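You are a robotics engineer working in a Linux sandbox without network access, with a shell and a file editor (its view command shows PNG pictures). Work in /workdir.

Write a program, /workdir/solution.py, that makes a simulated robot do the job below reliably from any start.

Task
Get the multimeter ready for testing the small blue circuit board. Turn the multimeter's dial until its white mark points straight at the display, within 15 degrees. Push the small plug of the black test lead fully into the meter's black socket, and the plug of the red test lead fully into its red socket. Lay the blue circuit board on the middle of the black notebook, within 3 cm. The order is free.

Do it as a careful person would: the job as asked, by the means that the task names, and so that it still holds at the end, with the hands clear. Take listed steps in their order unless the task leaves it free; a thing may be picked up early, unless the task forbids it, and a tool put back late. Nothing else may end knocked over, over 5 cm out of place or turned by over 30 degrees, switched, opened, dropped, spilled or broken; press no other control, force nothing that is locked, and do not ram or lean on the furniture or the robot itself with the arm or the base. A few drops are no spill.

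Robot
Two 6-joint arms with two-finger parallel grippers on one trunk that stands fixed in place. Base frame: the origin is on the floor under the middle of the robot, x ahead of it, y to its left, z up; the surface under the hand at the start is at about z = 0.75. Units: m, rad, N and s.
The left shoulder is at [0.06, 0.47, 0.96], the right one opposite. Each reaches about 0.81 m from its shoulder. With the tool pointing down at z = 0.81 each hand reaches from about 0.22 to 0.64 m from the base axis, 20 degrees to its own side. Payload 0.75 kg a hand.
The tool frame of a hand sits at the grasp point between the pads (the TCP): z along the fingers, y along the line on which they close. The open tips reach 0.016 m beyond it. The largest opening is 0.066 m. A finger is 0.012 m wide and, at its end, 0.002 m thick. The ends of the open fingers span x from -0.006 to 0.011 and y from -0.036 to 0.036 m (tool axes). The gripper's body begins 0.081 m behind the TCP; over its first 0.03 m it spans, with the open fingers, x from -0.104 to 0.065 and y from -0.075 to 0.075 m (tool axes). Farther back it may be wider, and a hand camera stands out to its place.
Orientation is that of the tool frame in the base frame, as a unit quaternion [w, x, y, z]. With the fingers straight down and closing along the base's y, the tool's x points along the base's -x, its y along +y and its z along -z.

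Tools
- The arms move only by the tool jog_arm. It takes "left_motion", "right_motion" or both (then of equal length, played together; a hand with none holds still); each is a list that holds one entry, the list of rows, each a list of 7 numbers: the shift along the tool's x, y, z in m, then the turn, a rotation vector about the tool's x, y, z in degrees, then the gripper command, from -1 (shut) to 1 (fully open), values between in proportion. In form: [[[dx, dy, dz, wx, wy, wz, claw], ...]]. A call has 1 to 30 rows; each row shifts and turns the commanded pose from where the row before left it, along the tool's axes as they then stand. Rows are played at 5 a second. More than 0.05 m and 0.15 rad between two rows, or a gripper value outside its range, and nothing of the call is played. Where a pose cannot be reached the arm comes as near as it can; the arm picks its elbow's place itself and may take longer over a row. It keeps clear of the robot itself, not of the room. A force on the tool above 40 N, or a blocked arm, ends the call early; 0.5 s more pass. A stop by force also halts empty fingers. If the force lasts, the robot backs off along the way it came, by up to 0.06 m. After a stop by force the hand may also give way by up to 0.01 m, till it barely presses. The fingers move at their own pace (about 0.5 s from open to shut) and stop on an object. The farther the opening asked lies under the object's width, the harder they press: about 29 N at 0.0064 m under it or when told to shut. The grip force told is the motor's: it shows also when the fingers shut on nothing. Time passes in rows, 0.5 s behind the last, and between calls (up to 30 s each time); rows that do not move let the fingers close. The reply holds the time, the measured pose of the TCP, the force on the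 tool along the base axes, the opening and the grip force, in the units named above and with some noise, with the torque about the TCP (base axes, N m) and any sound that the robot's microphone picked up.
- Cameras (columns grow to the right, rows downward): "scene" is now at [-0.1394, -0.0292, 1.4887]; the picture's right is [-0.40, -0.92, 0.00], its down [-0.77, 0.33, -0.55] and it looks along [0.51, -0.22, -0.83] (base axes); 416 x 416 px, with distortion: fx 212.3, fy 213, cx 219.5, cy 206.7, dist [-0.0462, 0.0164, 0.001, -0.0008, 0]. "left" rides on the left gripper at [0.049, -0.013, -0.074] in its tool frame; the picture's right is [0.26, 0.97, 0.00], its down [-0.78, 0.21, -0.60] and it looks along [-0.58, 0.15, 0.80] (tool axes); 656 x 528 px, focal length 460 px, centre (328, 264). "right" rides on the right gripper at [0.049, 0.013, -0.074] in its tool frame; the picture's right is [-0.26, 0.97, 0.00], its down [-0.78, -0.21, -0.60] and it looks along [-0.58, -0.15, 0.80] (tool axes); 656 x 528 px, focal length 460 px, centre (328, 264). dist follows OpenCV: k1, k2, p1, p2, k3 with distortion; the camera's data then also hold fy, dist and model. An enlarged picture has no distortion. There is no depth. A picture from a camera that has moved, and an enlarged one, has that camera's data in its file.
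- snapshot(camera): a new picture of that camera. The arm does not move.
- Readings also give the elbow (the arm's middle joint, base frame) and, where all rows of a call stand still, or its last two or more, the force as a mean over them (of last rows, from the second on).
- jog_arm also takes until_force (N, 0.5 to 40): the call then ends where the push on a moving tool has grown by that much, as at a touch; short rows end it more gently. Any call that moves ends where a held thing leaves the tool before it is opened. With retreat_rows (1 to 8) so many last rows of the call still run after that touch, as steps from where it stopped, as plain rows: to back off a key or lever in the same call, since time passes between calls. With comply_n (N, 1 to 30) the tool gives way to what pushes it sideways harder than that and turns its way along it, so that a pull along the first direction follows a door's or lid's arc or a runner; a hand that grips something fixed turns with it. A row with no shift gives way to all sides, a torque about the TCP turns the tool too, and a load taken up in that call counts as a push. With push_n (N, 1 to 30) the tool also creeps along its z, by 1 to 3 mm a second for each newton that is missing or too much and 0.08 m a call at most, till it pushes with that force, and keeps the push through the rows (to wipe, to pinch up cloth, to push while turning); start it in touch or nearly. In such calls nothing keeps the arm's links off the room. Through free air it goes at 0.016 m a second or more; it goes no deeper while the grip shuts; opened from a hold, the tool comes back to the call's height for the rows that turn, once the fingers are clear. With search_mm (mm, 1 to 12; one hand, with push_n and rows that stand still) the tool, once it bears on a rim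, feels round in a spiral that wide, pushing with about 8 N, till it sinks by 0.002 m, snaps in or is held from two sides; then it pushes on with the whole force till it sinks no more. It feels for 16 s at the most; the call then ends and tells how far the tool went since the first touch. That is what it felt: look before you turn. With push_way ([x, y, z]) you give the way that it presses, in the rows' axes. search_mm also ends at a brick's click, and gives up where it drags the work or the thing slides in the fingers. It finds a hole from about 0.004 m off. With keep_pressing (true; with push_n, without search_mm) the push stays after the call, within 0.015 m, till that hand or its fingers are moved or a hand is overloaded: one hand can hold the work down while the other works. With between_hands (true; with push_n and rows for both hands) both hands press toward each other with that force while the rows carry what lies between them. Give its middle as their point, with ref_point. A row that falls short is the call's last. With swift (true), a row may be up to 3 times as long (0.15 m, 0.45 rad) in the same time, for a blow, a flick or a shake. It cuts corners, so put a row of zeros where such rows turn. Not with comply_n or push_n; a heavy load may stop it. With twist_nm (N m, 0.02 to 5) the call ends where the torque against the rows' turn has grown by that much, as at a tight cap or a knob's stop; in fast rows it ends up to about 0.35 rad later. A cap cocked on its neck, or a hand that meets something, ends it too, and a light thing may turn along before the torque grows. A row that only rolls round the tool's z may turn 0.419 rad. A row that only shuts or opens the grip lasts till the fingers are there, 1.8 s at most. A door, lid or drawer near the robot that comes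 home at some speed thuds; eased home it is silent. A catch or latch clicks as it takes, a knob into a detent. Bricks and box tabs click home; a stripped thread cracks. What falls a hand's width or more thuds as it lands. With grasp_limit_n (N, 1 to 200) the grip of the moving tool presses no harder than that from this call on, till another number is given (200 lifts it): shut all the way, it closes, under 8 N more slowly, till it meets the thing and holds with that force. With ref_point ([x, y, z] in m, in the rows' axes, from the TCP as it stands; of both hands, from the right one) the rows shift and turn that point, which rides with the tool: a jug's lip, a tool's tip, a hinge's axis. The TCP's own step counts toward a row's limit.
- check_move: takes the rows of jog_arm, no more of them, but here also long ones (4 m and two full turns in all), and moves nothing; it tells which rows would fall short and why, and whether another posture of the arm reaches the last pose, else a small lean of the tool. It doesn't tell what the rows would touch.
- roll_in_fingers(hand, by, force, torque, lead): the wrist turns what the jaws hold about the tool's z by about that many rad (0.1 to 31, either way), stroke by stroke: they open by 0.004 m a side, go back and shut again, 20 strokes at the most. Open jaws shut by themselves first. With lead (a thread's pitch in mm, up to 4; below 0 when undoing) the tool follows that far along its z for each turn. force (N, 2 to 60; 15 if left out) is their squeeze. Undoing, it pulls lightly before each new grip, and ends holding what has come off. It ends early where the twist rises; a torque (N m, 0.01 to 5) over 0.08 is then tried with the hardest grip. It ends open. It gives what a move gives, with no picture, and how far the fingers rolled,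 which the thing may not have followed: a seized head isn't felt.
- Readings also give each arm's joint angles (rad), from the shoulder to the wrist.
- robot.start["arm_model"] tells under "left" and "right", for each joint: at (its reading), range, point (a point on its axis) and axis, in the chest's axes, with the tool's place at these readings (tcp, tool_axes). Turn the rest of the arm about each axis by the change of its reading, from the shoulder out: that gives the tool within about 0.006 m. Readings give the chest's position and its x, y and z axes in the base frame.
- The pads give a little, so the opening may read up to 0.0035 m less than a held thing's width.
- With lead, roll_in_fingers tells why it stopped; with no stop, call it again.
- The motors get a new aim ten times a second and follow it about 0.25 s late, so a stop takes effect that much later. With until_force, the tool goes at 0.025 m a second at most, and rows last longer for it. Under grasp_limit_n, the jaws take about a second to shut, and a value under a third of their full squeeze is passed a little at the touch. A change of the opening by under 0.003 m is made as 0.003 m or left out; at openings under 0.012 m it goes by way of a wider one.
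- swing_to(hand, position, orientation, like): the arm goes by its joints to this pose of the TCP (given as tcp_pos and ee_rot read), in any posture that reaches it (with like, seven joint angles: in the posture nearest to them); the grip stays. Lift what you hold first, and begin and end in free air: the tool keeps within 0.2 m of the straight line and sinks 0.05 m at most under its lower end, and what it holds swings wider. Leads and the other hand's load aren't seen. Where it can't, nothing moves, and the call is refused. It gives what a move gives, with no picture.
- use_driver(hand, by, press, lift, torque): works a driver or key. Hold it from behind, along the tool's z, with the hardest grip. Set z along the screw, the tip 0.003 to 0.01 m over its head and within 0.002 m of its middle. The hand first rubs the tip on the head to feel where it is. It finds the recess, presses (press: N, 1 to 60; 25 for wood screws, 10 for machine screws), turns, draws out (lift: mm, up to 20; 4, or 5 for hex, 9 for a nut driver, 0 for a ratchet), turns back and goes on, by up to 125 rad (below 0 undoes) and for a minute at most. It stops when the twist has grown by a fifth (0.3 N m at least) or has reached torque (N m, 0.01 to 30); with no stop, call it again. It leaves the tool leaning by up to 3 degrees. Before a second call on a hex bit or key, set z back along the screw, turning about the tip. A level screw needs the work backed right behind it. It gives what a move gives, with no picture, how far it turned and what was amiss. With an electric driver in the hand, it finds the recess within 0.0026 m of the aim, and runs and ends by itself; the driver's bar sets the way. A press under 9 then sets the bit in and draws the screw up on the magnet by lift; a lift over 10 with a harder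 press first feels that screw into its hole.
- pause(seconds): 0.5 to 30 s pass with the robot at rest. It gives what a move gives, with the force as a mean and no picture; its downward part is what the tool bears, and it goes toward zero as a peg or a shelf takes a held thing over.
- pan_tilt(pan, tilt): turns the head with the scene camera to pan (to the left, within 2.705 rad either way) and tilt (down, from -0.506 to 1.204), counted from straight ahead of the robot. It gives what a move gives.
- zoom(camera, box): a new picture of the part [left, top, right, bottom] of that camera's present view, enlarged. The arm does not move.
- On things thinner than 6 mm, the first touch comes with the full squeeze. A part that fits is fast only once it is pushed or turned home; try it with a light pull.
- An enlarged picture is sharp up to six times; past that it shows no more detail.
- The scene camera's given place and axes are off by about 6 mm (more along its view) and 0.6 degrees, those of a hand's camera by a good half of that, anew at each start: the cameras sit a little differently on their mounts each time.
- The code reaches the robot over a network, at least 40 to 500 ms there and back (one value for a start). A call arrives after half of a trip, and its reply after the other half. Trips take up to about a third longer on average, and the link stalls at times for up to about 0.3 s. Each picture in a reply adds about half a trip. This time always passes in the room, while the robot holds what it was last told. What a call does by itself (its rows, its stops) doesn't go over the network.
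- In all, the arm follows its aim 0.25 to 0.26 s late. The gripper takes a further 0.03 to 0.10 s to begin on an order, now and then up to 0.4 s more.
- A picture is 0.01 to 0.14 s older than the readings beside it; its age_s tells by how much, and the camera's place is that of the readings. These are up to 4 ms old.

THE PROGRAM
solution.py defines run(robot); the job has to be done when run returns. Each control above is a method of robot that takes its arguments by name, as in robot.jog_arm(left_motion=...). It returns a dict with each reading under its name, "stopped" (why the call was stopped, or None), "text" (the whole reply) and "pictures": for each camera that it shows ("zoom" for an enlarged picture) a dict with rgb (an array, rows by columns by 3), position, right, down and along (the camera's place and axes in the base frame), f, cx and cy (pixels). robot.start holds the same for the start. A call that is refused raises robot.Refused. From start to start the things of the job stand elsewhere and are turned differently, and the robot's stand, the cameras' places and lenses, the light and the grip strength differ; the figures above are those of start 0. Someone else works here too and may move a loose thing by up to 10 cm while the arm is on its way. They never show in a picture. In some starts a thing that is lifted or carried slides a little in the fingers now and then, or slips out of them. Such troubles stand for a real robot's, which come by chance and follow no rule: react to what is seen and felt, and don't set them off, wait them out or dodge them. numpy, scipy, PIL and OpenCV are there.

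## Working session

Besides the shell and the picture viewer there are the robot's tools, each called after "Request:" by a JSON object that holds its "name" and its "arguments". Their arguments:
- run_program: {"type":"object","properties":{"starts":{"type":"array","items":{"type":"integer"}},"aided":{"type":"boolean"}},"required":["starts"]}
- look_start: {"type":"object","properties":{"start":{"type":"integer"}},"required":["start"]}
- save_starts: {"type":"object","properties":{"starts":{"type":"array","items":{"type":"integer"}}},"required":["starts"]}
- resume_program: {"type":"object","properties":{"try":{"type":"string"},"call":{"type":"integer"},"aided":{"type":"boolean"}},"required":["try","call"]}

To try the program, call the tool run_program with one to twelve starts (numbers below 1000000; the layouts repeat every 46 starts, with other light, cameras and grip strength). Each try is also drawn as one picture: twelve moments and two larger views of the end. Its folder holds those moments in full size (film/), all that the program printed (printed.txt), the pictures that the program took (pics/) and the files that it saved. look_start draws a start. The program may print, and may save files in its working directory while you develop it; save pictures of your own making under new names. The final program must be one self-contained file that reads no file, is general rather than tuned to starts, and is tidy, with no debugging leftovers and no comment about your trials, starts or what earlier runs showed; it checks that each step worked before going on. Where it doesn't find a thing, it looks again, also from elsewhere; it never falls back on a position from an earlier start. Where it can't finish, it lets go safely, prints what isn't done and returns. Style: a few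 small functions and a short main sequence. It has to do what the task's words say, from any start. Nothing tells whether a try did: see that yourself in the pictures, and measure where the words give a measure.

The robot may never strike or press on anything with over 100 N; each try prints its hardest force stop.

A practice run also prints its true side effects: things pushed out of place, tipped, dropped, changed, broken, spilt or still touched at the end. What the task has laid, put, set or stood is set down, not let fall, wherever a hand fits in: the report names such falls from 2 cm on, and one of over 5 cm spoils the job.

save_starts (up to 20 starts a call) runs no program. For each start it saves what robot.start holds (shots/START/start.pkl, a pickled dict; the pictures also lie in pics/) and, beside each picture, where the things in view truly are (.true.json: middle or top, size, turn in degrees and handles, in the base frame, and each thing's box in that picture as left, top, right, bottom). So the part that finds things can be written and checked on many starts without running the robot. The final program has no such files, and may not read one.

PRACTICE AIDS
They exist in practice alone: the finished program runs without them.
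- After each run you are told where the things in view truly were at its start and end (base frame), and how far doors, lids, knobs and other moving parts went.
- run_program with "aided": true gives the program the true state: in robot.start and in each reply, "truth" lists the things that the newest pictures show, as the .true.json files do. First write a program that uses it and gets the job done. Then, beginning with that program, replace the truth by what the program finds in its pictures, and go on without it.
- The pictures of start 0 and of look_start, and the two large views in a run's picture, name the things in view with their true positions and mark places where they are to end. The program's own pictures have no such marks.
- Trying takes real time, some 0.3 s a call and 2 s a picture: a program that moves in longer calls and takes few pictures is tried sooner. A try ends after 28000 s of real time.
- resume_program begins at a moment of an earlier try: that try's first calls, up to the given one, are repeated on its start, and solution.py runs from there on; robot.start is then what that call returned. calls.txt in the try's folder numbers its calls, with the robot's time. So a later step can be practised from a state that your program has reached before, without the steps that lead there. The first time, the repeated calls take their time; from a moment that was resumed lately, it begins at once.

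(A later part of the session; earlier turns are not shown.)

View /workdir/pics/m.png

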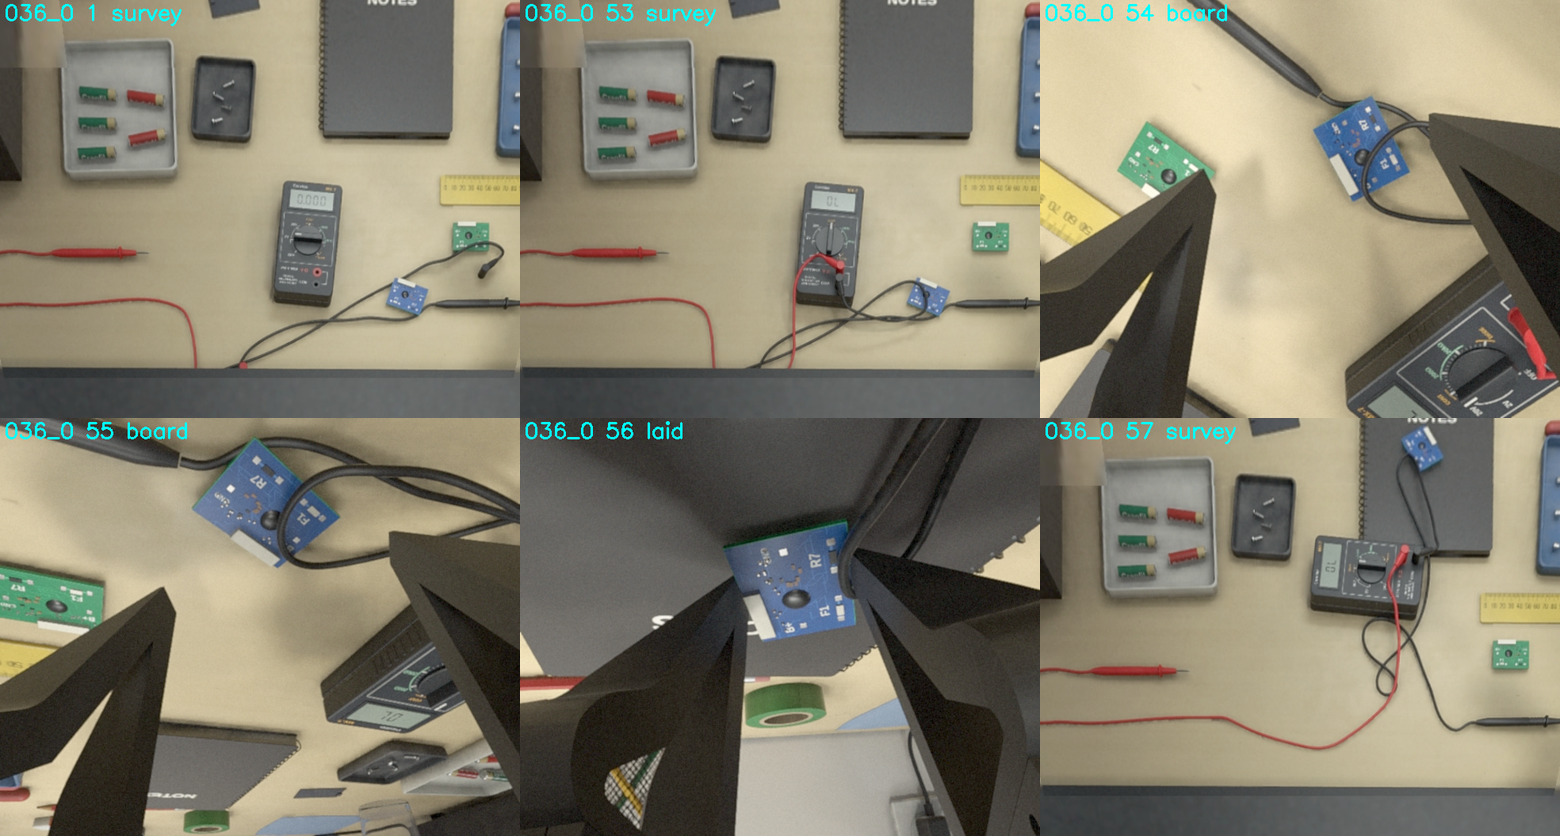

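```bash
cd /workdir; ls; wc -l dev/*.py; cat mk.sh
```

```text
__pycache__
a1.py
a10.py
a11.py
a12.py
a13.py
a14.py
a15.py
a16.py
a17.py
a18.py
a19.py
a2.py
a20.py
a21.py
a22.py
a23.py
a24.py
a25.py
a3.py
a30.py
a31.py
a32.py
a33.py
a34.py
a35.py
a36.py
a37.py
a38.py
a39.py
a4.py
a40.py
a41.py
a42.py
a43.py
a44.py
a45.py
a46.py
a47.py
a48.py
a5.py
a6.py
a7.py
a8.py
a9.py
boardset.pkl
dev
dev_025
dev_026
dev_029
dev_031
dev_036
ed.py
mk.sh
mont.py
pics
plugres.pkl
plugres0.pkl
ps.py
runs
shots
solution.py
start0
summ.py
tr.py
vw.py
vw2.py
vw3.py
   301 dev/arm.py
    93 dev/arm0.py
   163 dev/arm1.py
   199 dev/arm2.py
    34 dev/base.py
   178 dev/bench.py
   128 dev/board.py
    16 dev/dbg.py
    42 dev/dial.py
    22 dev/e10.py
    15 dev/e11.py
    43 dev/e12.py
    16 dev/e13.py
     6 dev/e14.py
     9 dev/e15.py
    15 dev/e16.py
    17 dev/e17.py
    25 dev/e18.py
    28 dev/e2.py
    24 dev/e3.py
    32 dev/e4.py
    83 dev/e5.py
    31 dev/e6.py
    25 dev/e7.py
    15 dev/e8.py
    23 dev/e9.py
   129 dev/geo.py
    82 dev/held.py
    23 dev/kin.py
   282 dev/lead.py
    34 dev/main.py
   146 dev/meter.py
    20 dev/off.py
    59 dev/plug.py
    46 dev/plug0.py
    97 dev/shape.py
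    34 dev/xlib.py
  2535 total
#!/bin/bash
cd /workdir/dev; cat geo.py dbg.py meter.py shape.py plug.py held.py arm.py bench.py dial.py board.py lead.py "$@" > ../solution.py; python3 -m py_compile ../solution.py
```

```bash
cd /workdir; cat dev/geo.py dev/dbg.py dev/xlib.py dev/main.py dev/e18.py
```

```text
from contextlib import suppress
from itertools import product

import cv2
import numpy as np
from scipy.ndimage import gaussian_filter1d
from scipy.optimize import least_squares
from scipy.spatial.transform import Rotation

MM = 0.001
DESK = 0.75
UP = np.array([0.0, 0.0, 1.0])
PLATE_EDGE, PLATE_TOP = 0.18, 0.83


class Trouble(Exception):
    """A step went wrong and may be tried again."""


def cheapest(options, lack):
    """Of tuples that begin with a cost, the rest of the cheapest."""
    options = sorted(options, key=lambda option: option[0])
    if not options:
        raise Trouble(lack)
    return options[0][1:]


def frame(origin=(0, 0, 0), axes=np.eye(3)):
    pose = np.eye(4)
    pose[:3, :3], pose[:3, 3] = axes, origin
    return pose


def turn(axis, degrees):
    return frame(axes=Rotation.from_euler(axis, degrees, degrees=True).as_matrix())


def level(origin, yaw=0.0):
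    return frame(origin) @ turn("z", yaw)


def heading(pose):
    return np.degrees(np.arctan2(pose[1, 0], pose[0, 0]))


def inverse(pose):
    return np.linalg.inv(pose)


def apply(pose, points):
    return np.asarray(points, float) @ pose[:3, :3].T + pose[:3, 3]


def nudged(pose, step):
    """The pose shifted by step[:3] and turned by step[3:], in its own axes."""
    return pose @ frame(step[:3], Rotation.from_rotvec(step[3:]).as_matrix())


def step_to(pose, goal):
    change = inverse(pose) @ goal
    return np.r_[change[:3, 3], Rotation.from_matrix(change[:3, :3]).as_rotvec()]


def wrap(degrees):
    return (degrees + 180) % 360 - 180


def norm(vector):
    return np.linalg.norm(vector, axis=-1)


def grid(*spans):
    return np.reshape(np.meshgrid(*[np.linspace(*span) for span in spans]), (len(spans), -1)).T


def raised(pose, height):
    return frame(height * UP) @ pose


def backed(pose, distance):
    return pose @ frame(-distance * UP)


def downward(yaw, tilt=0.0):
    """Tool axes with the fingers down, the camera facing along yaw, the tips tilted forward."""
    return turn("z", yaw) @ turn("y", 180 - tilt)


class View:
    """A picture with its camera."""

    def __init__(self, picture, shift=0.0):
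        axes = np.column_stack([picture["right"], picture["down"], picture["along"]])
        self.pose = frame(picture["position"] + shift, Rotation.from_matrix(axes).as_matrix())
        self.rgb = np.asarray(picture["rgb"], np.float32)
        self.f, self.centre = picture["f"], np.array([picture["cx"], picture["cy"]])
        self.size = np.array(self.rgb.shape[1::-1])

    def project(self, points):
        local = apply(inverse(self.pose), points)
        return self.centre + self.f * local[..., :2] / np.maximum(local[..., 2:], MM)

    def on_plane(self, pixels, plane):
        """Where the rays through these pixels meet a frame's plane z = 0, in that frame."""
        camera = inverse(plane) @ self.pose
        flat = (np.asarray(pixels) - self.centre) / self.f
        rays = np.concatenate([flat, np.ones_like(flat[..., :1])], -1) @ camera[:3, :3].T
        return camera[:3, 3] - rays * camera[2, 3] / rays[..., 2:]

    def plan(self, plane, half, pitch, hiders=()):
        """The plane z = 0 of a frame as seen from straight above, and where it is in view."""
        xs, ys = (np.arange(-round(h / pitch), round(h / pitch) + 1) * pitch for h in half)
        points = apply(plane, np.dstack([*np.meshgrid(xs, -ys), np.zeros((len(ys), len(xs)))]))
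        pixels = self.project(points).astype(np.float32)
        blur = 0.4 * self.f * pitch / norm(plane[:3, 3] - self.pose[:3, 3])
        source = cv2.GaussianBlur(self.rgb, (0, 0), max(blur, 0.3))
        image = cv2.remap(source, pixels, None, cv2.INTER_LINEAR, borderMode=cv2.BORDER_REPLICATE)
        free = np.ones(self.size[::-1], np.uint8)
        for part in hiders:
            cv2.fillConvexPoly(free, cv2.convexHull(np.int32(self.project(part))), 0)
        rays = self.pose[:3, 3] - points
        past_plate = points[..., 0] + rays[..., 0] * (PLATE_TOP - points[..., 2]) / rays[..., 2] > PLATE_EDGE
        return image, (cv2.remap(free, pixels, None, cv2.INTER_NEAREST) > 0) & past_plate


def plan_point(image, pixels, pitch):
    """Plan pixels (column, row) as points of the plan's frame."""
    flat = (np.asarray(pixels, float) - (np.array(image.shape[1::-1]) - 1) / 2) * [pitch, -pitch]
    return np.concatenate([flat, np.zeros_like(flat[..., :1])], -1)


def trace(*words):
    print(*words)


def show(pose):
    return f"{np.round(pose[:3, 3] * 1e3, 1)} yaw {heading(pose):.1f} z {np.round(pose[:3, 2], 3)}"


def draw(view, pose, parts, hiders=(), image=None, colour=(0, 255, 0)):
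    image = np.ascontiguousarray(np.clip(view.rgb, 0, 255).astype(np.uint8)) if image is None else image
    points, normals = outline(view, pose, parts, hiders)
    for p in view.project(apply(pose, points)):
        cv2.circle(image, np.int32(p * 8), 10, colour, -1, cv2.LINE_AA, 3)
    return image


import pickle
from PIL import Image
np.set_printoptions(suppress=True,linewidth=200)
N=[0]
LOG=[]
def trace(*w):
    LOG.append(' '.join(str(x) for x in w));open('log.txt','a').write(LOG[-1]+'\n')
def save(img,tag):
    N[0]+=1;Image.fromarray(np.clip(img,0,255).astype(np.uint8)).save(f'd{N[0]:02d}_{tag}.png')
TRUTH=[None]
def spy(r):
    TRUTH[0]=r.get('truth');return r
def keep(tag,v,**k):
    N[0]+=1;trace('keep',N[0],tag)
    jpg=cv2.imencode('.jpg',np.clip(v.rgb,0,255).astype(np.uint8),[cv2.IMWRITE_JPEG_QUALITY,96,cv2.IMWRITE_JPEG_SAMPLING_FACTOR,cv2.IMWRITE_JPEG_SAMPLING_FACTOR_444])[1]
    pickle.dump(dict(tag=tag,n_=N[0],jpg=jpg,pose=v.pose,f=v.f,centre=v.centre,truth=TRUTH[0],**k),open('views.pkl','ab'))
def note(tag,**k):
    pickle.dump(dict(tag=tag,n_=N[0],truth=None if tag=='jog' else TRUTH[0],**k),open('notes.pkl','ab'))
def truth(r,name):
    return [t for t in r['truth'] if t['name']==name]
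def tell(a,tag):
    r=a.reply
    trace(tag,r['stopped'],show(a.pose),a.force,r[a.name+'_ft_torque'],r[a.name+'_width'],r[a.name+'_gripper_force'],[l for l in r['text'].split('\n') if not l.startswith(('left','right','chest','head','clock','truth'))])
def checkpoint(tag,bench,**k):
    arms=[{n:v for n,v in a.__dict__.items() if n not in('robot','reply','lens')}|{'lensd':a.lens.__dict__} for a in bench.arms]
    pickle.dump((arms,{n:v for n,v in bench.__dict__.items() if n not in('robot','arms','pattern')},bench.pattern.__dict__,k),open(f'ck_{tag}.pkl','wb'));trace('checkpoint',tag,[a.reply.get('clock') for a in bench.arms])
def restore(robot,path):
    st,b,f,k=pickle.load(open(path,'rb'));bench=Bench.__new__(Bench);bench.__dict__.update(b);bench.robot=robot;bench.arms=[]
    bench.pattern=Face.__new__(Face);bench.pattern.__dict__=f
    for s in st:
        a=Arm.__new__(Arm);a.lens=View.__new__(View);a.lens.__dict__=s.pop('lensd');a.__dict__.update(s);a.robot=robot;a.read(robot.start);bench.arms.append(a)
    return bench,k


def persist(bench, step, *details):
    """Repeats a step till it sees its work done; after trouble it lets go and looks anew."""
    for bench.tries in range(5):
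        try:
            if bench.in_doubt:
                bench.find_meter()
            if step(bench, *details):
                return True
        except (Trouble, bench.robot.Refused) as trouble:
            print(f"Trying again: {trouble}.")
            trace("TROUBLE", trouble)
            bench.let_go()
    return False


def run(robot):
    bench = Bench(robot)
    persist(bench, turn_dial)
    persist(bench, lay_board, True)
    colours = sorted(SOCKETS, key=lambda colour: precedence(bench, colour))
    steps = {f"the {colour} plug": (plug_in, colour) for colour in colours}
    steps |= {"the blue board": (lay_board,), "the dial": (turn_dial,)}
    for _ in range(2):
        grips = [arm.gripped_at for arm in bench.arms]
        left = [name for name, step in steps.items() if not persist(bench, *step)]
        if all(arm.gripped_at is grip for arm, grip in zip(bench.arms, grips)):
            break
    for arm in bench.arms:
        with suppress(Trouble):
            bench.park(arm)
    print("Not done: " + ", ".join(left) + "." if left else "All done.")
    print('\n'.join(l[:60] for l in LOG if l.startswith(('PLAN r','PLAN bl','PUSH','STOP','LYING','BLIND')))[:600])  # dbg


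def run(robot):
    bench = Bench(robot)
    bench.find_meter()
    for colour in SOCKETS:
        try:
            bench.tries = 0
            seen = find_plug(bench, colour)
            arm, grip = cheapest(plug_grips(bench, as_gripped(seen)), "no grip")
            held = pick_plug(bench, arm, colour, seen, grip)
            stopover, = cheapest(stopovers(bench, arm, colour, arm.gripped_at @ held, inverse(held)), "no room")
            arm.travel(raised(stopover, 0.05) @ inverse(held), bench.blocks, 0.7)
            arm.grip(OPENING)
            bench.last_seen.pop(colour)
            for k in range(3):
                bench.survey()
                seen = find_plug(bench, colour)
                print(colour, k, "roll", round(roll_of(seen)), "pitch", round(np.degrees(np.arcsin(seen[2, 0]))))
                if not lies(seen):
                    break
                plug_in(bench, colour)
        except Trouble as trouble:
            print(str(trouble)[:60]); trace("TROUBLE", trouble)
            bench.let_go()
```

```bash
cd /workdir; cat dev/arm.py dev/bench.py
```

```text
JOINTS = [0, 1, 3, 4, 5, 6]
OPENING = 66 * MM
REACH = 0.59
TIP = np.array([2.8, 0.0, 16.0]) * MM
WRIST = np.array([0.0, 0.0, -0.2])
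WIGGLE = np.array([0, 0, 0, 0, 0, 0.025])
FRICTION = np.array([2, 19.5, 4.5, 0, 0, 0]) * 0.001
STIFFNESS = np.array([43, 265, 227, 10, 37, 10.4])
HAND = np.vstack([grid((-0.104, 0.065, 9), (-0.075, 0.075, 8), (-0.081, -0.16, 3)),
                  grid((0.03, 0.07, 3), (-0.03, 0.03, 3), (-0.058, 0, 1))])


def gap(points, blocks):
    """How near points come to any of the blocks (pose, half sizes); below zero inside one."""
    beyond = np.array([abs(apply(inverse(block), points)) - half for block, half in blocks])
    return np.min(norm(np.maximum(beyond, 0)) + np.minimum(beyond.max(-1), 0))


class Arm:
    """One arm. `aim` holds its commanded joint angles, `q` the measured ones; with `offsets`
    added these give `pose`, where the tool truly is."""

    def __init__(self, robot, name):
        self.robot, self.name = robot, name
        model = robot.start["arm_model"][name]
        chest = frame(robot.start["chest position"], np.transpose(robot.start["chest axes"]))
        self.zero = np.array(model["at"])[JOINTS]
        self.limits = np.array(model["range"])[JOINTS]
        self.points = apply(chest, np.array(model["point"])[JOINTS])
        axes = np.array(model["axis"])[JOINTS] @ chest[:3, :3].T
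        self.axes = axes / norm(axes)[:, None]
        self.tool = chest @ frame(model["tcp"], Rotation.from_matrix(np.transpose(model["tool_axes"])).as_matrix())
        self.shoulder, self.sense = self.points[1], np.sign(self.axes[0, 2])
        self.offsets, self.mount, self.calibrated = np.zeros(6), np.zeros(3), False
        self.sag = np.array([0, -11, 2, 0, -4, -5]) * 0.001
        self.claw, self.gripped_at, self.snapped = 1.0, None, False
        self.read(robot.start)
        self.aim = self.q
        self.lens = View(robot.start["pictures"][name])
        self.lens.pose = inverse(self.forward(self.q)[0]) @ self.lens.pose

    def read(self, reply):
        w, x, y, z = reply[self.name + "_ee_rot"]
        self.q = np.array(reply[self.name + "_joint angles"])[JOINTS]
        self.refine(frame(reply[self.name + "_tcp_pos"], Rotation.from_quat([x, y, z, w]).as_matrix()))
        self.width = reply[self.name + "_width"]
        self.snapped |= "snap" in reply.get("text", "")
        self.reply = reply
        trace("HEARD", [l for l in reply.get("text", "").split("\n") if "heard" in l]) if "heard" in reply.get("text", "") else 0
        self.force = np.array(reply[self.name + "_ft_force"])  # dbg

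    def refine(self, told):
        """Brings the measured joint angles into line with a reading of the tool's pose."""
        pose, jacobian = self.forward(self.q)
        weights = np.array([4, 4, 4, 0.7, 0.7, 0.7]) * 3
        system = np.vstack([jacobian * weights[:, None], np.eye(6)])
        self.q = self.q + np.linalg.lstsq(system, np.r_[step_to(pose, told) * weights, np.zeros(6)], rcond=None)[0]

    def forward(self, q):
        """The tool's pose at these joint angles, and the Jacobian in the tool's axes."""
        pose, axes, points = np.eye(4), [], []
        for axis, point, angle in zip(self.axes, self.points, q - self.zero):
            axes.append(pose[:3, :3] @ axis)
            points.append(apply(pose, point))
            rotation = cv2.Rodrigues(axis * angle)[0]
            pose = pose @ frame(point - rotation @ point, rotation)
        pose = pose @ self.tool
        shifts = np.cross(axes, pose[:3, 3] - points)
        return pose, np.hstack([shifts @ pose[:3, :3], np.array(axes) @ pose[:3, :3]]).T

    def pose_at(self, q):
        return self.forward(q + self.offsets)[0]

    @property
    def pose(self):
        return self.pose_at(self.q)

    @property
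    def fingers(self):
        return [apply(self.pose, part) for part in finger_parts(self.width)]

    def bearing(self, point):
        out = point - self.shoulder
        return np.degrees(np.arctan2(out[1], out[0]))

    def slack(self, pose):
        """How much farther out the wrist could be."""
        return REACH - norm(apply(pose, WRIST) - self.shoulder)

    def strain(self, pose):
        """A cost for working with a stretched arm."""
        return max(1 - self.slack(pose) / 0.08, 0) ** 2

    def joints_for(self, goal, near=None):
        """Elbow-up joint readings for a pose, or None where it is out of reach."""
        if self.slack(goal) < -6 * MM:
            return None
        bearing = self.bearing(apply(goal, WRIST))
        q = np.radians([bearing * self.sense, 30, 70, 0, 75, wrap(bearing + 180 - heading(goal)) * self.sense])
        q = q if near is None else near + self.offsets
        for _ in range(30):
            pose, jacobian = self.forward(q)
            miss = step_to(pose, goal)
            if norm(miss) < 1e-5:
                q = q - self.offsets
                inside = (q > self.limits[:, 0] + 0.03) & (q < self.limits[:, 1] - 0.03)
                return q if inside.all() and q[4] > 0.25 else None
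            q = q + np.clip(np.linalg.solve(jacobian, miss), -0.3, 0.3)
        return None

    def reaches(self, pose, blocks, room=0.012):
        return self.slack(pose) > 0 and self.clearance(pose, blocks) > room and self.joints_for(pose) is not None

    def clearance(self, pose, blocks):
        """How near the hand's body and the forearm come to a block."""
        spread = grid((-0.04, 0.04, 2), (-0.04, 0.04, 2), (-0.04, 0, 1))
        forearm = np.linspace(apply(pose, WRIST), self.shoulder + 0.15 * UP, 12)[:, None] + spread
        return gap(np.vstack([apply(pose, HAND), *forearm]), blocks)

    def play(self, aims):
        """Sends joint angles as rows of steps, and tells whether all were played."""
        rows = []
        for aim in aims:
            step = step_to(self.forward(self.aim)[0], self.forward(aim)[0])
            for part in np.linspace(self.aim, aim, int(max(norm(step[:3]) / 0.04, norm(step[3:]) / 0.135)) + 2)[1:]:
                step = step_to(self.forward(self.aim)[0], self.forward(part)[0])
                rows.append([*step[:3].tolist(), *np.degrees(step[3:]).tolist(), float(self.claw)])
                self.aim = part
        for first in range(0, len(rows), 30):
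            self.read(self.robot.jog_arm(**{self.name + "_motion": [rows[first:first + 30]]}))
            note("jog", arm=self.name, aim=self.aim, q=self.q, force=self.force, torque=self.reply[self.name + "_ft_torque"], sag=self.sag.copy(), J=self.forward(self.q), line=len(LOG))
            if self.reply["stopped"]:
                trace("STOP", self.name, self.force, round(self.slack(self.pose), 3), self.reply["stopped"])
                self.aim = self.q
                return False
        return True

    def move(self, aims):
        """A stop is trouble, except near the end with a stretched arm, whose friction reads as a force."""
        if not self.play(aims):
            short = norm(self.pose[:3, 3] - self.pose_at(aims[-1])[:3, 3])
            if "force" not in self.reply["stopped"] or self.slack(self.pose) > 0.07 or short > 0.03:
                raise Trouble(f"the {self.name} arm was stopped: {self.reply['stopped']}")

    def solve(self, goal, near=None):
        q = self.joints_for(goal, near)
        if q is None:
            raise Trouble(f"a place is out of the {self.name} arm's reach")
        return q

    def between(self, start, end):
        """Joint angles from one set to another, with the tool on a straight line where it can be."""
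        places = np.linspace(self.pose_at(start)[:3, 3], self.pose_at(end)[:3, 3], 11)
        path = np.linspace(start, end, 11)
        straight = [self.joints_for(frame(place, self.pose_at(q)[:3, :3]), q) for q, place in zip(path, places)]
        return list(path if any(q is None for q in straight) else straight)[1:]

    def lifted(self, q, height):
        """Joint angles with the tool raised to a height: straight up, or else by the shoulder alone."""
        pose = self.pose_at(q)
        rise = max(height - pose[2, 3], 0)
        straight = self.joints_for(raised(pose, rise), q)
        return q - np.eye(6)[1] * rise / norm((pose[:3, 3] - self.shoulder)[:2]) if straight is None else straight

    def follow(self, path, pace=1.0):
        """Runs along a path through free air and comes to rest."""
        path = np.vstack([self.aim, path + self.sag])
        poses = [self.forward(q)[0] for q in path]
        steps = np.array([step_to(a, b) for a, b in zip(poses, poses[1:])])
        lengths = np.max([norm(steps[:, :3]) / 0.035, norm(steps[:, 3:]) / 0.13,
                          abs(np.diff(path, axis=0)[:, :3]).max(1) / 0.07], 0)
        stations = np.r_[0, np.cumsum(lengths)] / pace
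        rows = np.linspace(0, stations[-1], int(stations[-1]) + 2)[1:]
        self.move([*np.column_stack([np.interp(rows, stations, angles) for angles in path.T]), *[path[-1]] * 3])
        self.aim = self.q + self.sag + np.clip(self.aim - self.q - self.sag, -FRICTION - 0.008, FRICTION + 0.008)
        self.sag[3:] = (self.aim - self.q)[3:]

    def travel(self, goal, blocks, pace=1.0):
        """Goes to a pose by the lowest way that keeps the hand and what it holds off the blocks."""
        end, below = self.solve(goal), np.vstack([finger_edges(self.width), TIP + [0, 0, 0.01]])
        for height in DESK + np.array([0.06, 0.09, 0.13, 0.2]):
            up, over = self.lifted(self.q, height), self.lifted(end, height)
            across = self.between(up, over)
            poses = [self.pose_at(q) for q in across[:-1]]
            if min(min(self.clearance(pose, blocks), gap(apply(pose, below), blocks)) for pose in poses) > 12 * MM:
                break
        trace("  travel", self.name, round(height, 2), show(goal))
        self.follow(self.between(self.q, up) + across + self.between(over, end), pace)

    def rise(self, height):
        self.follow(self.between(self.q, self.lifted(self.q, self.pose[2, 3] + height + 8 * MM)), 0.4)

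    def turn_joints(self, change):
        """A short exact move, in which each sticky joint's command leads it by its friction. The last
        rows roll the tool to and fro, as the motors take no notice of a very small step."""
        before, jacobian = self.q, self.forward(self.q)[1]
        lead = self.aim - self.q
        edge = self.sag + FRICTION * np.sign(change)
        start = self.q + np.where((abs(lead - edge) > FRICTION / 3) & (change != 0), edge, lead)
        aims = np.linspace(start, start + change, int(norm(jacobian[:3] @ change) / 0.008) + 2)
        self.move([*aims, aims[-1] + WIGGLE, aims[-1]])
        moved = (self.q - before) * np.sign(change) > 0.002
        self.sag += 0.5 * moved * np.clip(self.aim - self.q - edge, -0.005, 0.005)
        self.sag[3:] = (self.aim - self.q)[3:]

    def glide(self, goal):
        self.turn_joints(self.solve(goal, self.q) - self.q)
        trace("   glide", np.round((apply(self.pose, TIP) - apply(goal, TIP)) * 1e3, 1), np.round((self.aim - self.q) * 1e3, 1))

    def nudge(self, point, target):
        """Brings a point of the tool to a target near by, with the shoulder and the smooth wrist joints."""
        miss = target - apply(self.pose, point)
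        joints = [1, 3, 4] if abs(miss[2]) > 0.7 * MM else [3, 4]
        rates = np.array([apply(self.pose_at(self.q + 0.001 * np.eye(6)[k]), point) - apply(self.pose, point) for k in joints])
        self.turn_joints(np.linalg.lstsq(rates.T / 0.001, miss, rcond=None)[0] @ np.eye(6)[joints])
        trace("   nudge", np.round(miss * 1e3, 1), np.round((apply(self.pose, point) - target) * 1e3, 1), np.round((self.aim - self.q) * 1e3, 1))

    def settle(self, goal, tolerance=MM, point=TIP):
        if norm(step_to(self.pose, goal) / [0.008, 0.008, 0.008, 0.04, 0.04, 0.04]) > 1:
            self.glide(goal)
        for _ in range(4):
            if norm((apply(self.pose, point) - apply(goal, point)) * [1, 1, 0.5]) < tolerance:
                break
            self.nudge(point, apply(goal, point))

    def press(self, point, force, aims):
        """Plays joint angles with so much added that a point of the tool pushes with a force."""
        pose, jacobian = self.forward(self.q)
        force = force @ pose[:3, :3]
        return self.play(aims + np.r_[force, np.cross(point, force)] @ jacobian / STIFFNESS)

    def relax(self):
        self.play([self.q + self.sag] * 2)

    def grip(self, width):
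        self.claw = np.clip(2 * width / OPENING - 1, -1, 1)
        self.gripped_at, self.snapped = self.pose, False
        self.play([self.aim] * 3)

    def release(self, width):
        """Opens to a width, draws the fingers up and clear, and opens them fully."""
        self.grip(width)
        with suppress(Trouble):
            self.glide(backed(self.pose, 0.014))
        self.rise(0.016)
        self.grip(OPENING)

    def look(self, point=None, zoom=1.0):
        """A picture from the hand's camera, whole or enlarged round a point."""
        if point is None:
            picture = spy(self.robot.snapshot(camera=self.name))["pictures"][self.name]
        else:
            half = self.lens.size / zoom / 2
            middle = self.lens.project(apply(inverse(self.pose), point) - self.mount)
            middle = np.clip(middle, half, self.lens.size - half)
            corners = np.int32([*(middle - half), *(middle + half)]).tolist()
            picture = spy(self.robot.zoom(camera=self.name, box=corners))["pictures"]["zoom"]
        view = View(picture)
        self.refine(view.pose @ inverse(self.lens.pose))
        view.pose = self.pose @ frame(self.mount) @ self.lens.pose
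        return view

    def viewpoints(self, target, blocks, distance, slant=28):
        """Reachable poses that show a target beside the fingertips, the steepest first."""
        ray = turn("y", -slant)[:3, 2]
        found = []
        for lean, spin in product((-20, -5, 10, 25), (0, 55, -55, 110, -110)):
            axes = frame(target) @ downward(self.bearing(target), lean) @ turn("z", spin)
            for stretch in (1, 1.3, 1.6):
                pose = axes @ frame(-self.lens.pose[:3, 3] - ray * distance * stretch)
                if gap(apply(pose, np.vstack(finger_parts(OPENING))), blocks) > 0.03 and self.reaches(pose, blocks, 0.03):
                    found.append((axes[2, :3] @ ray + 0.001 * abs(spin) + self.strain(pose) / 5 + (stretch - 1) / 5, pose))
                    break
        return [pose for flatness, pose in sorted(found, key=lambda entry: entry[0]) if flatness < -0.4]

    def fit_mount(self, views):
        """Finds the camera's shift on its mount from the open fingertips in several pictures."""
        bright = np.log(np.max([view.rgb.mean(-1) for view in views], 0) + 25)
        tips = [np.vstack([part[:4], (part[:4] + part[4:]) / 2]) for part in finger_parts(OPENING)]
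        roots = [np.vstack([0.55 * part[:4] + 0.45 * part[4:], part[4:]]) for part in finger_parts(OPENING)]
        fits = [fit_outline(self.lens, -bright, frame(start), tips, [0.01] * 3 + [0.001] * 3,
                            np.array([6, 4, 2, 1, 1]) * MM, roots)
                for start in np.array([[0, 0, 0], [0, -4, 0], [0, 4, 0], [-4, 0, 0], [4, 0, 0]]) * MM]
        self.mount = -max(fits, key=lambda fit: fit[1])[0][:3, 3]
        trace("mount", self.name, np.round(self.mount * 1e3, 1), np.round([f[1] for f in fits], 2))

    def fit_offsets(self, sights, meter):
        """Fits the joints' offsets so that all sights (q, meter from the camera's mount) show one
        level meter near the given one. Gives that meter."""
        def misses(x):
            pose = meter @ level([*x[6:8], 0], np.degrees(x[8]))
            steps = [step_to(pose, self.forward(q + x[:6])[0] @ frame(self.mount) @ seen) for q, seen in sights]
            prior = x / [0.03, 0.01, 0.015, 0.05, 0.05, 0.05, 0.008, 0.008, 1]
            return np.r_[np.ravel(np.divide(steps, [0.7 * MM] * 3 + [0.006] * 3)), prior]

        fit = least_squares(misses, np.r_[self.offsets, np.zeros(3)], loss="soft_l1", f_scale=2, x_scale=0.01)
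        trace("offsets", np.round(fit.x * 1e3, 1), np.round(abs(fit.fun[:-9]).reshape(-1, 6).max(1), 1))
        self.offsets = fit.x[:6]
        return meter @ level([*fit.x[6:8], 0], np.degrees(fit.x[8])), abs(fit.fun).max()


def overhead(robot):
    """The desk from the head's camera, stitched into one view from straight above."""
    robot.pan_tilt(pan=0.0, tilt=0.98)
    whole = View(robot.snapshot(camera="scene")["pictures"]["scene"])
    plane, half = frame([0.5, 0, DESK]), (0.4, 0.6)
    mosaic = whole.plan(plane, half, MM)[0]
    for x, y, angle in [(0.58, -0.05, 0.27), (0.33, 0.14, 0.21), (0.33, -0.14, 0.21)]:
        middle = whole.project([x, y, DESK])
        corners = np.int32([*(middle - angle * whole.f), *(middle + angle * whole.f)]).tolist()
        image, seen = View(robot.zoom(camera="scene", box=corners)["pictures"]["zoom"]).plan(plane, half, MM)
        mosaic[seen] = image[seen]
    x, y, z = apply(inverse(plane), whole.pose[:3, 3]) / MM
    return View(dict(rgb=mosaic, position=whole.pose[:3, 3], right=[1, 0, 0], down=[0, -1, 0], along=[0, 0, -1],
                     f=z, cx=half[0] / MM + x, cy=half[1] / MM - y))


def tall_things(view):
    """Blocks round the dark things on the desk that are too wide to be the notebook."""
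    plane, pitch = frame([0.57, 0, DESK]), 5 * MM
    image, _ = view.plan(plane, (0.32, 0.58), pitch)
    disc = cv2.getStructuringElement(cv2.MORPH_ELLIPSE, (37, 37))
    dark = cv2.morphologyEx(np.uint8(shade_of(image, "black") > 0.5), cv2.MORPH_OPEN, disc)
    blocks = []
    for left, top, width, height, _ in cv2.connectedComponentsWithStats(dark)[2][1:]:
        middle = apply(plane, plan_point(image, (left + width / 2, top + height / 2), pitch))
        blocks.append((frame(middle), np.array([width * pitch / 2, height * pitch / 2, 0.4])))
    return blocks


class Bench:
    """The two arms and what is known of the desk."""

    def __init__(self, robot):
        self.robot = robot
        self.arms = [Arm(robot, "left"), Arm(robot, "right")]
        self.pattern = Face()
        self.desk, self.meter, self.tall, self.seated, self.tries = None, None, [], {}, 0
        self.in_doubt, self.dial_set, self.last_seen = True, False, {}

    @property
    def blocks(self):
        blocks = [(frame([0, 0, DESK - 1]), np.array([2, 2, 1.01])),
                  (frame([PLATE_EDGE - 0.5, 0, DESK]), np.array([0.5, 0.7, PLATE_TOP - DESK]))]
        if self.meter is not None:
            blocks += [(self.meter @ frame([0, 4 * MM, -0.05]), np.array([0.034, 0.063, 0.05])),
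                       (self.meter @ frame([0, -0.015, 0]), np.array([0.016, 0.035, 0.012]))]
            blocks += [(self.meter @ place @ frame([7 * MM, 0, 0]), np.array([12, 5, 15]) * MM)
                       for place in self.seated.values()]
        return blocks + self.tall

    def park(self, arm):
        side = np.sign(arm.shoulder[1])
        home = frame([0.25, 0.32 * side, 1.0]) @ downward(-45 * side)
        if norm(arm.pose[:3, 3] - home[:3, 3]) > 0.03:
            arm.travel(home, self.blocks)

    def let_go(self):
        """Sets down what a hand holds where it was taken, and lifts the hands clear."""
        for arm in self.arms:
            with suppress(Trouble):
                holds = arm.claw == -1 and arm.width > 3 * MM and not arm.snapped
                if holds and norm(arm.pose[:3, 3] - arm.gripped_at[:3, 3]) > 8 * MM:
                    arm.travel(raised(arm.gripped_at, 0.015), self.blocks, 0.7)
                    arm.glide(arm.gripped_at)
            with suppress(Trouble):
                if arm.claw < 1:
                    arm.release(arm.width + 0.01)
        self.in_doubt = True

    def survey(self):
        """Takes both arms out of the way and looks at the desk from above."""
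        for arm in self.arms:
            self.park(arm)
        self.desk = overhead(self.robot)
        self.tall = tall_things(self.desk)
        keep("survey", self.desk)
        return self.desk

    def views(self):
        """Pictures of the desk with what hides it: from the head, then from the hands along the near edge."""
        yield self.survey(), ()
        for y in (0.04, 0.13, 0.22, 0.31, -0.04, -0.13, -0.22, -0.31):
            with suppress(Trouble):
                arm = self.face(np.array([0.23, y, DESK]), 0.24, 18)
                yield arm.look(), arm.fingers

    def find_meter(self):
        for view, _ in self.views():
            score, meter = spot_meter(view, frame([0.4, 0, FACE_Z]), 0.22, range(0, 360, 5))
            trace("meter", round(score, 2), show(meter), [(np.round(b[:2, 3] - h[:2], 2), np.round(b[:2, 3] + h[:2], 2)) for b, h in self.tall])
            if score > 0.32:
                self.meter, self.in_doubt = meter, False
                return
        raise Trouble("the multimeter was not found")

    def sight(self, view):
        """The meter's pose in a hand's view, or None."""
        pose, agree = self.pattern.track(view, self.meter)
        if agree < 15:
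            likeness = spot_meter(view, self.meter, 0.04, range(-12, 13, 4), (-0.014, 0, 0.014))[1]
            pose, agree = max((pose, agree), self.pattern.track(view, likeness), key=lambda found: found[1])
        trace("sight", agree, show(pose))
        keep("sight", view, T=pose, n=agree)
        return pose if agree >= 11 else None

    def take(self, arm):
        """Clears the desk for one arm; at its first use, measures its errors on the multimeter."""
        self.park(self.arms[arm is self.arms[0]])
        if arm.calibrated or self.in_doubt:
            return
        arm.grip(OPENING)
        arm.offsets, arm.mount = np.zeros(6), np.zeros(3)
        poses = arm.viewpoints(self.meter[:3, 3], self.blocks, 0.18)
        joints, unlike = np.array([arm.joints_for(pose) for pose in poses]), np.full(len(poses), np.inf)
        anchor, sights, views = level([*self.meter[:2, 3], FACE_Z], heading(self.meter)), [], []
        while len(sights) < 4:
            if len(views) >= min(len(poses), len(sights) + 3):
                raise Trouble("the multimeter is not where it was seen")
            arm.travel(poses[np.argmax(unlike)], self.blocks)
            unlike = np.minimum(unlike, norm((joints - joints[np.argmax(unlike)]) * [1, 1, 1, 1, 1, 0.5]))
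            views.append(arm.look())
            seen = self.sight(views[-1])
            if seen is not None:
                sights.append((arm.q, inverse(arm.pose) @ seen))
                self.meter = arm.fit_offsets(sights, anchor)[0]
        arm.fit_mount(views)
        self.meter, worst = arm.fit_offsets(sights, anchor)
        if worst > 10:
            raise Trouble("the sights of the multimeter do not agree")
        arm.calibrated = True

    def face(self, point, distance, slant=28, arms=None, choice=0):
        """Brings the nearer hand's camera over a point, on each try from elsewhere, and gives that arm."""
        for arm in arms or sorted(self.arms, key=lambda arm: norm(arm.shoulder - point)):
            if arm.viewpoints(point, self.blocks, distance, slant):
                self.take(arm)
                for pose in (arm.viewpoints(point, self.blocks, distance, slant)[:5] * 9)[self.tries + choice:]:
                    arm.travel(pose, self.blocks)
                    return arm
        raise Trouble("a place is out of both cameras' reach")

    def see_meter(self, arm, point=None, zoom=1.0):
        """Measures the multimeter anew from where the hand is, and gives the picture."""
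        view = arm.look(point, zoom)
        seen = self.sight(view)
        if seen is None:
            raise Trouble("the multimeter is not where it was seen")
        self.meter = seen
        return view

    def glimpse_meter(self, arm):
        """Corrects the multimeter's pose by what shows of it past the fingers; tells whether enough did."""
        view = arm.look()
        pose, agree = self.pattern.track(view, self.meter, (0.003, 0.003, 0.001, 0.007, 0.007, 0.02))
        trace("glimpse", agree, self.in_sight(arm, arm.pose), np.round(step_to(self.meter, pose) * [1e3, 1e3, 1e3, 57, 57, 57], 1))
        keep("sight", view, T=pose, n=agree, guess=self.meter)
        if agree >= 5:
            self.meter = pose
        return agree >= 5

    def in_sight(self, arm, pose):
        """How many patches of the multimeter the hand's camera would see past shut fingers."""
        pixels = arm.lens.project(apply(inverse(pose) @ self.meter, self.pattern.points))
        aside, down = (pixels - arm.lens.project(TIP)).T
        return np.sum((down < 0.35 * abs(aside) - 25) & (pixels > 12).all(1) & (pixels[:, 0] < arm.lens.size[0] - 12))

    def free_places(self, room):
        """Points of the desk before the robot with so much bare desk round them."""
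        plane = frame([0.35, 0, DESK])
        image, seen = self.desk.plan(plane, (0.15, 0.3), 2 * MM)
        colour = np.log(image + 20) - np.median(np.log(image + 20), (0, 1))
        bare = seen & (colour.mean(-1) > -0.5) & (np.ptp(colour, axis=-1) < 0.25)
        rooms = cv2.distanceTransform(np.uint8(bare), cv2.DIST_L2, 3) * 2 * MM
        places = [apply(plane, plan_point(image, (column, row), 2 * MM))
                  for column, row in product(range(35, 126, 10), range(20, 281, 10)) if rooms[row, column] > room]
        return [place for place in places if gap(place, self.blocks[1:]) > 0.04]
```

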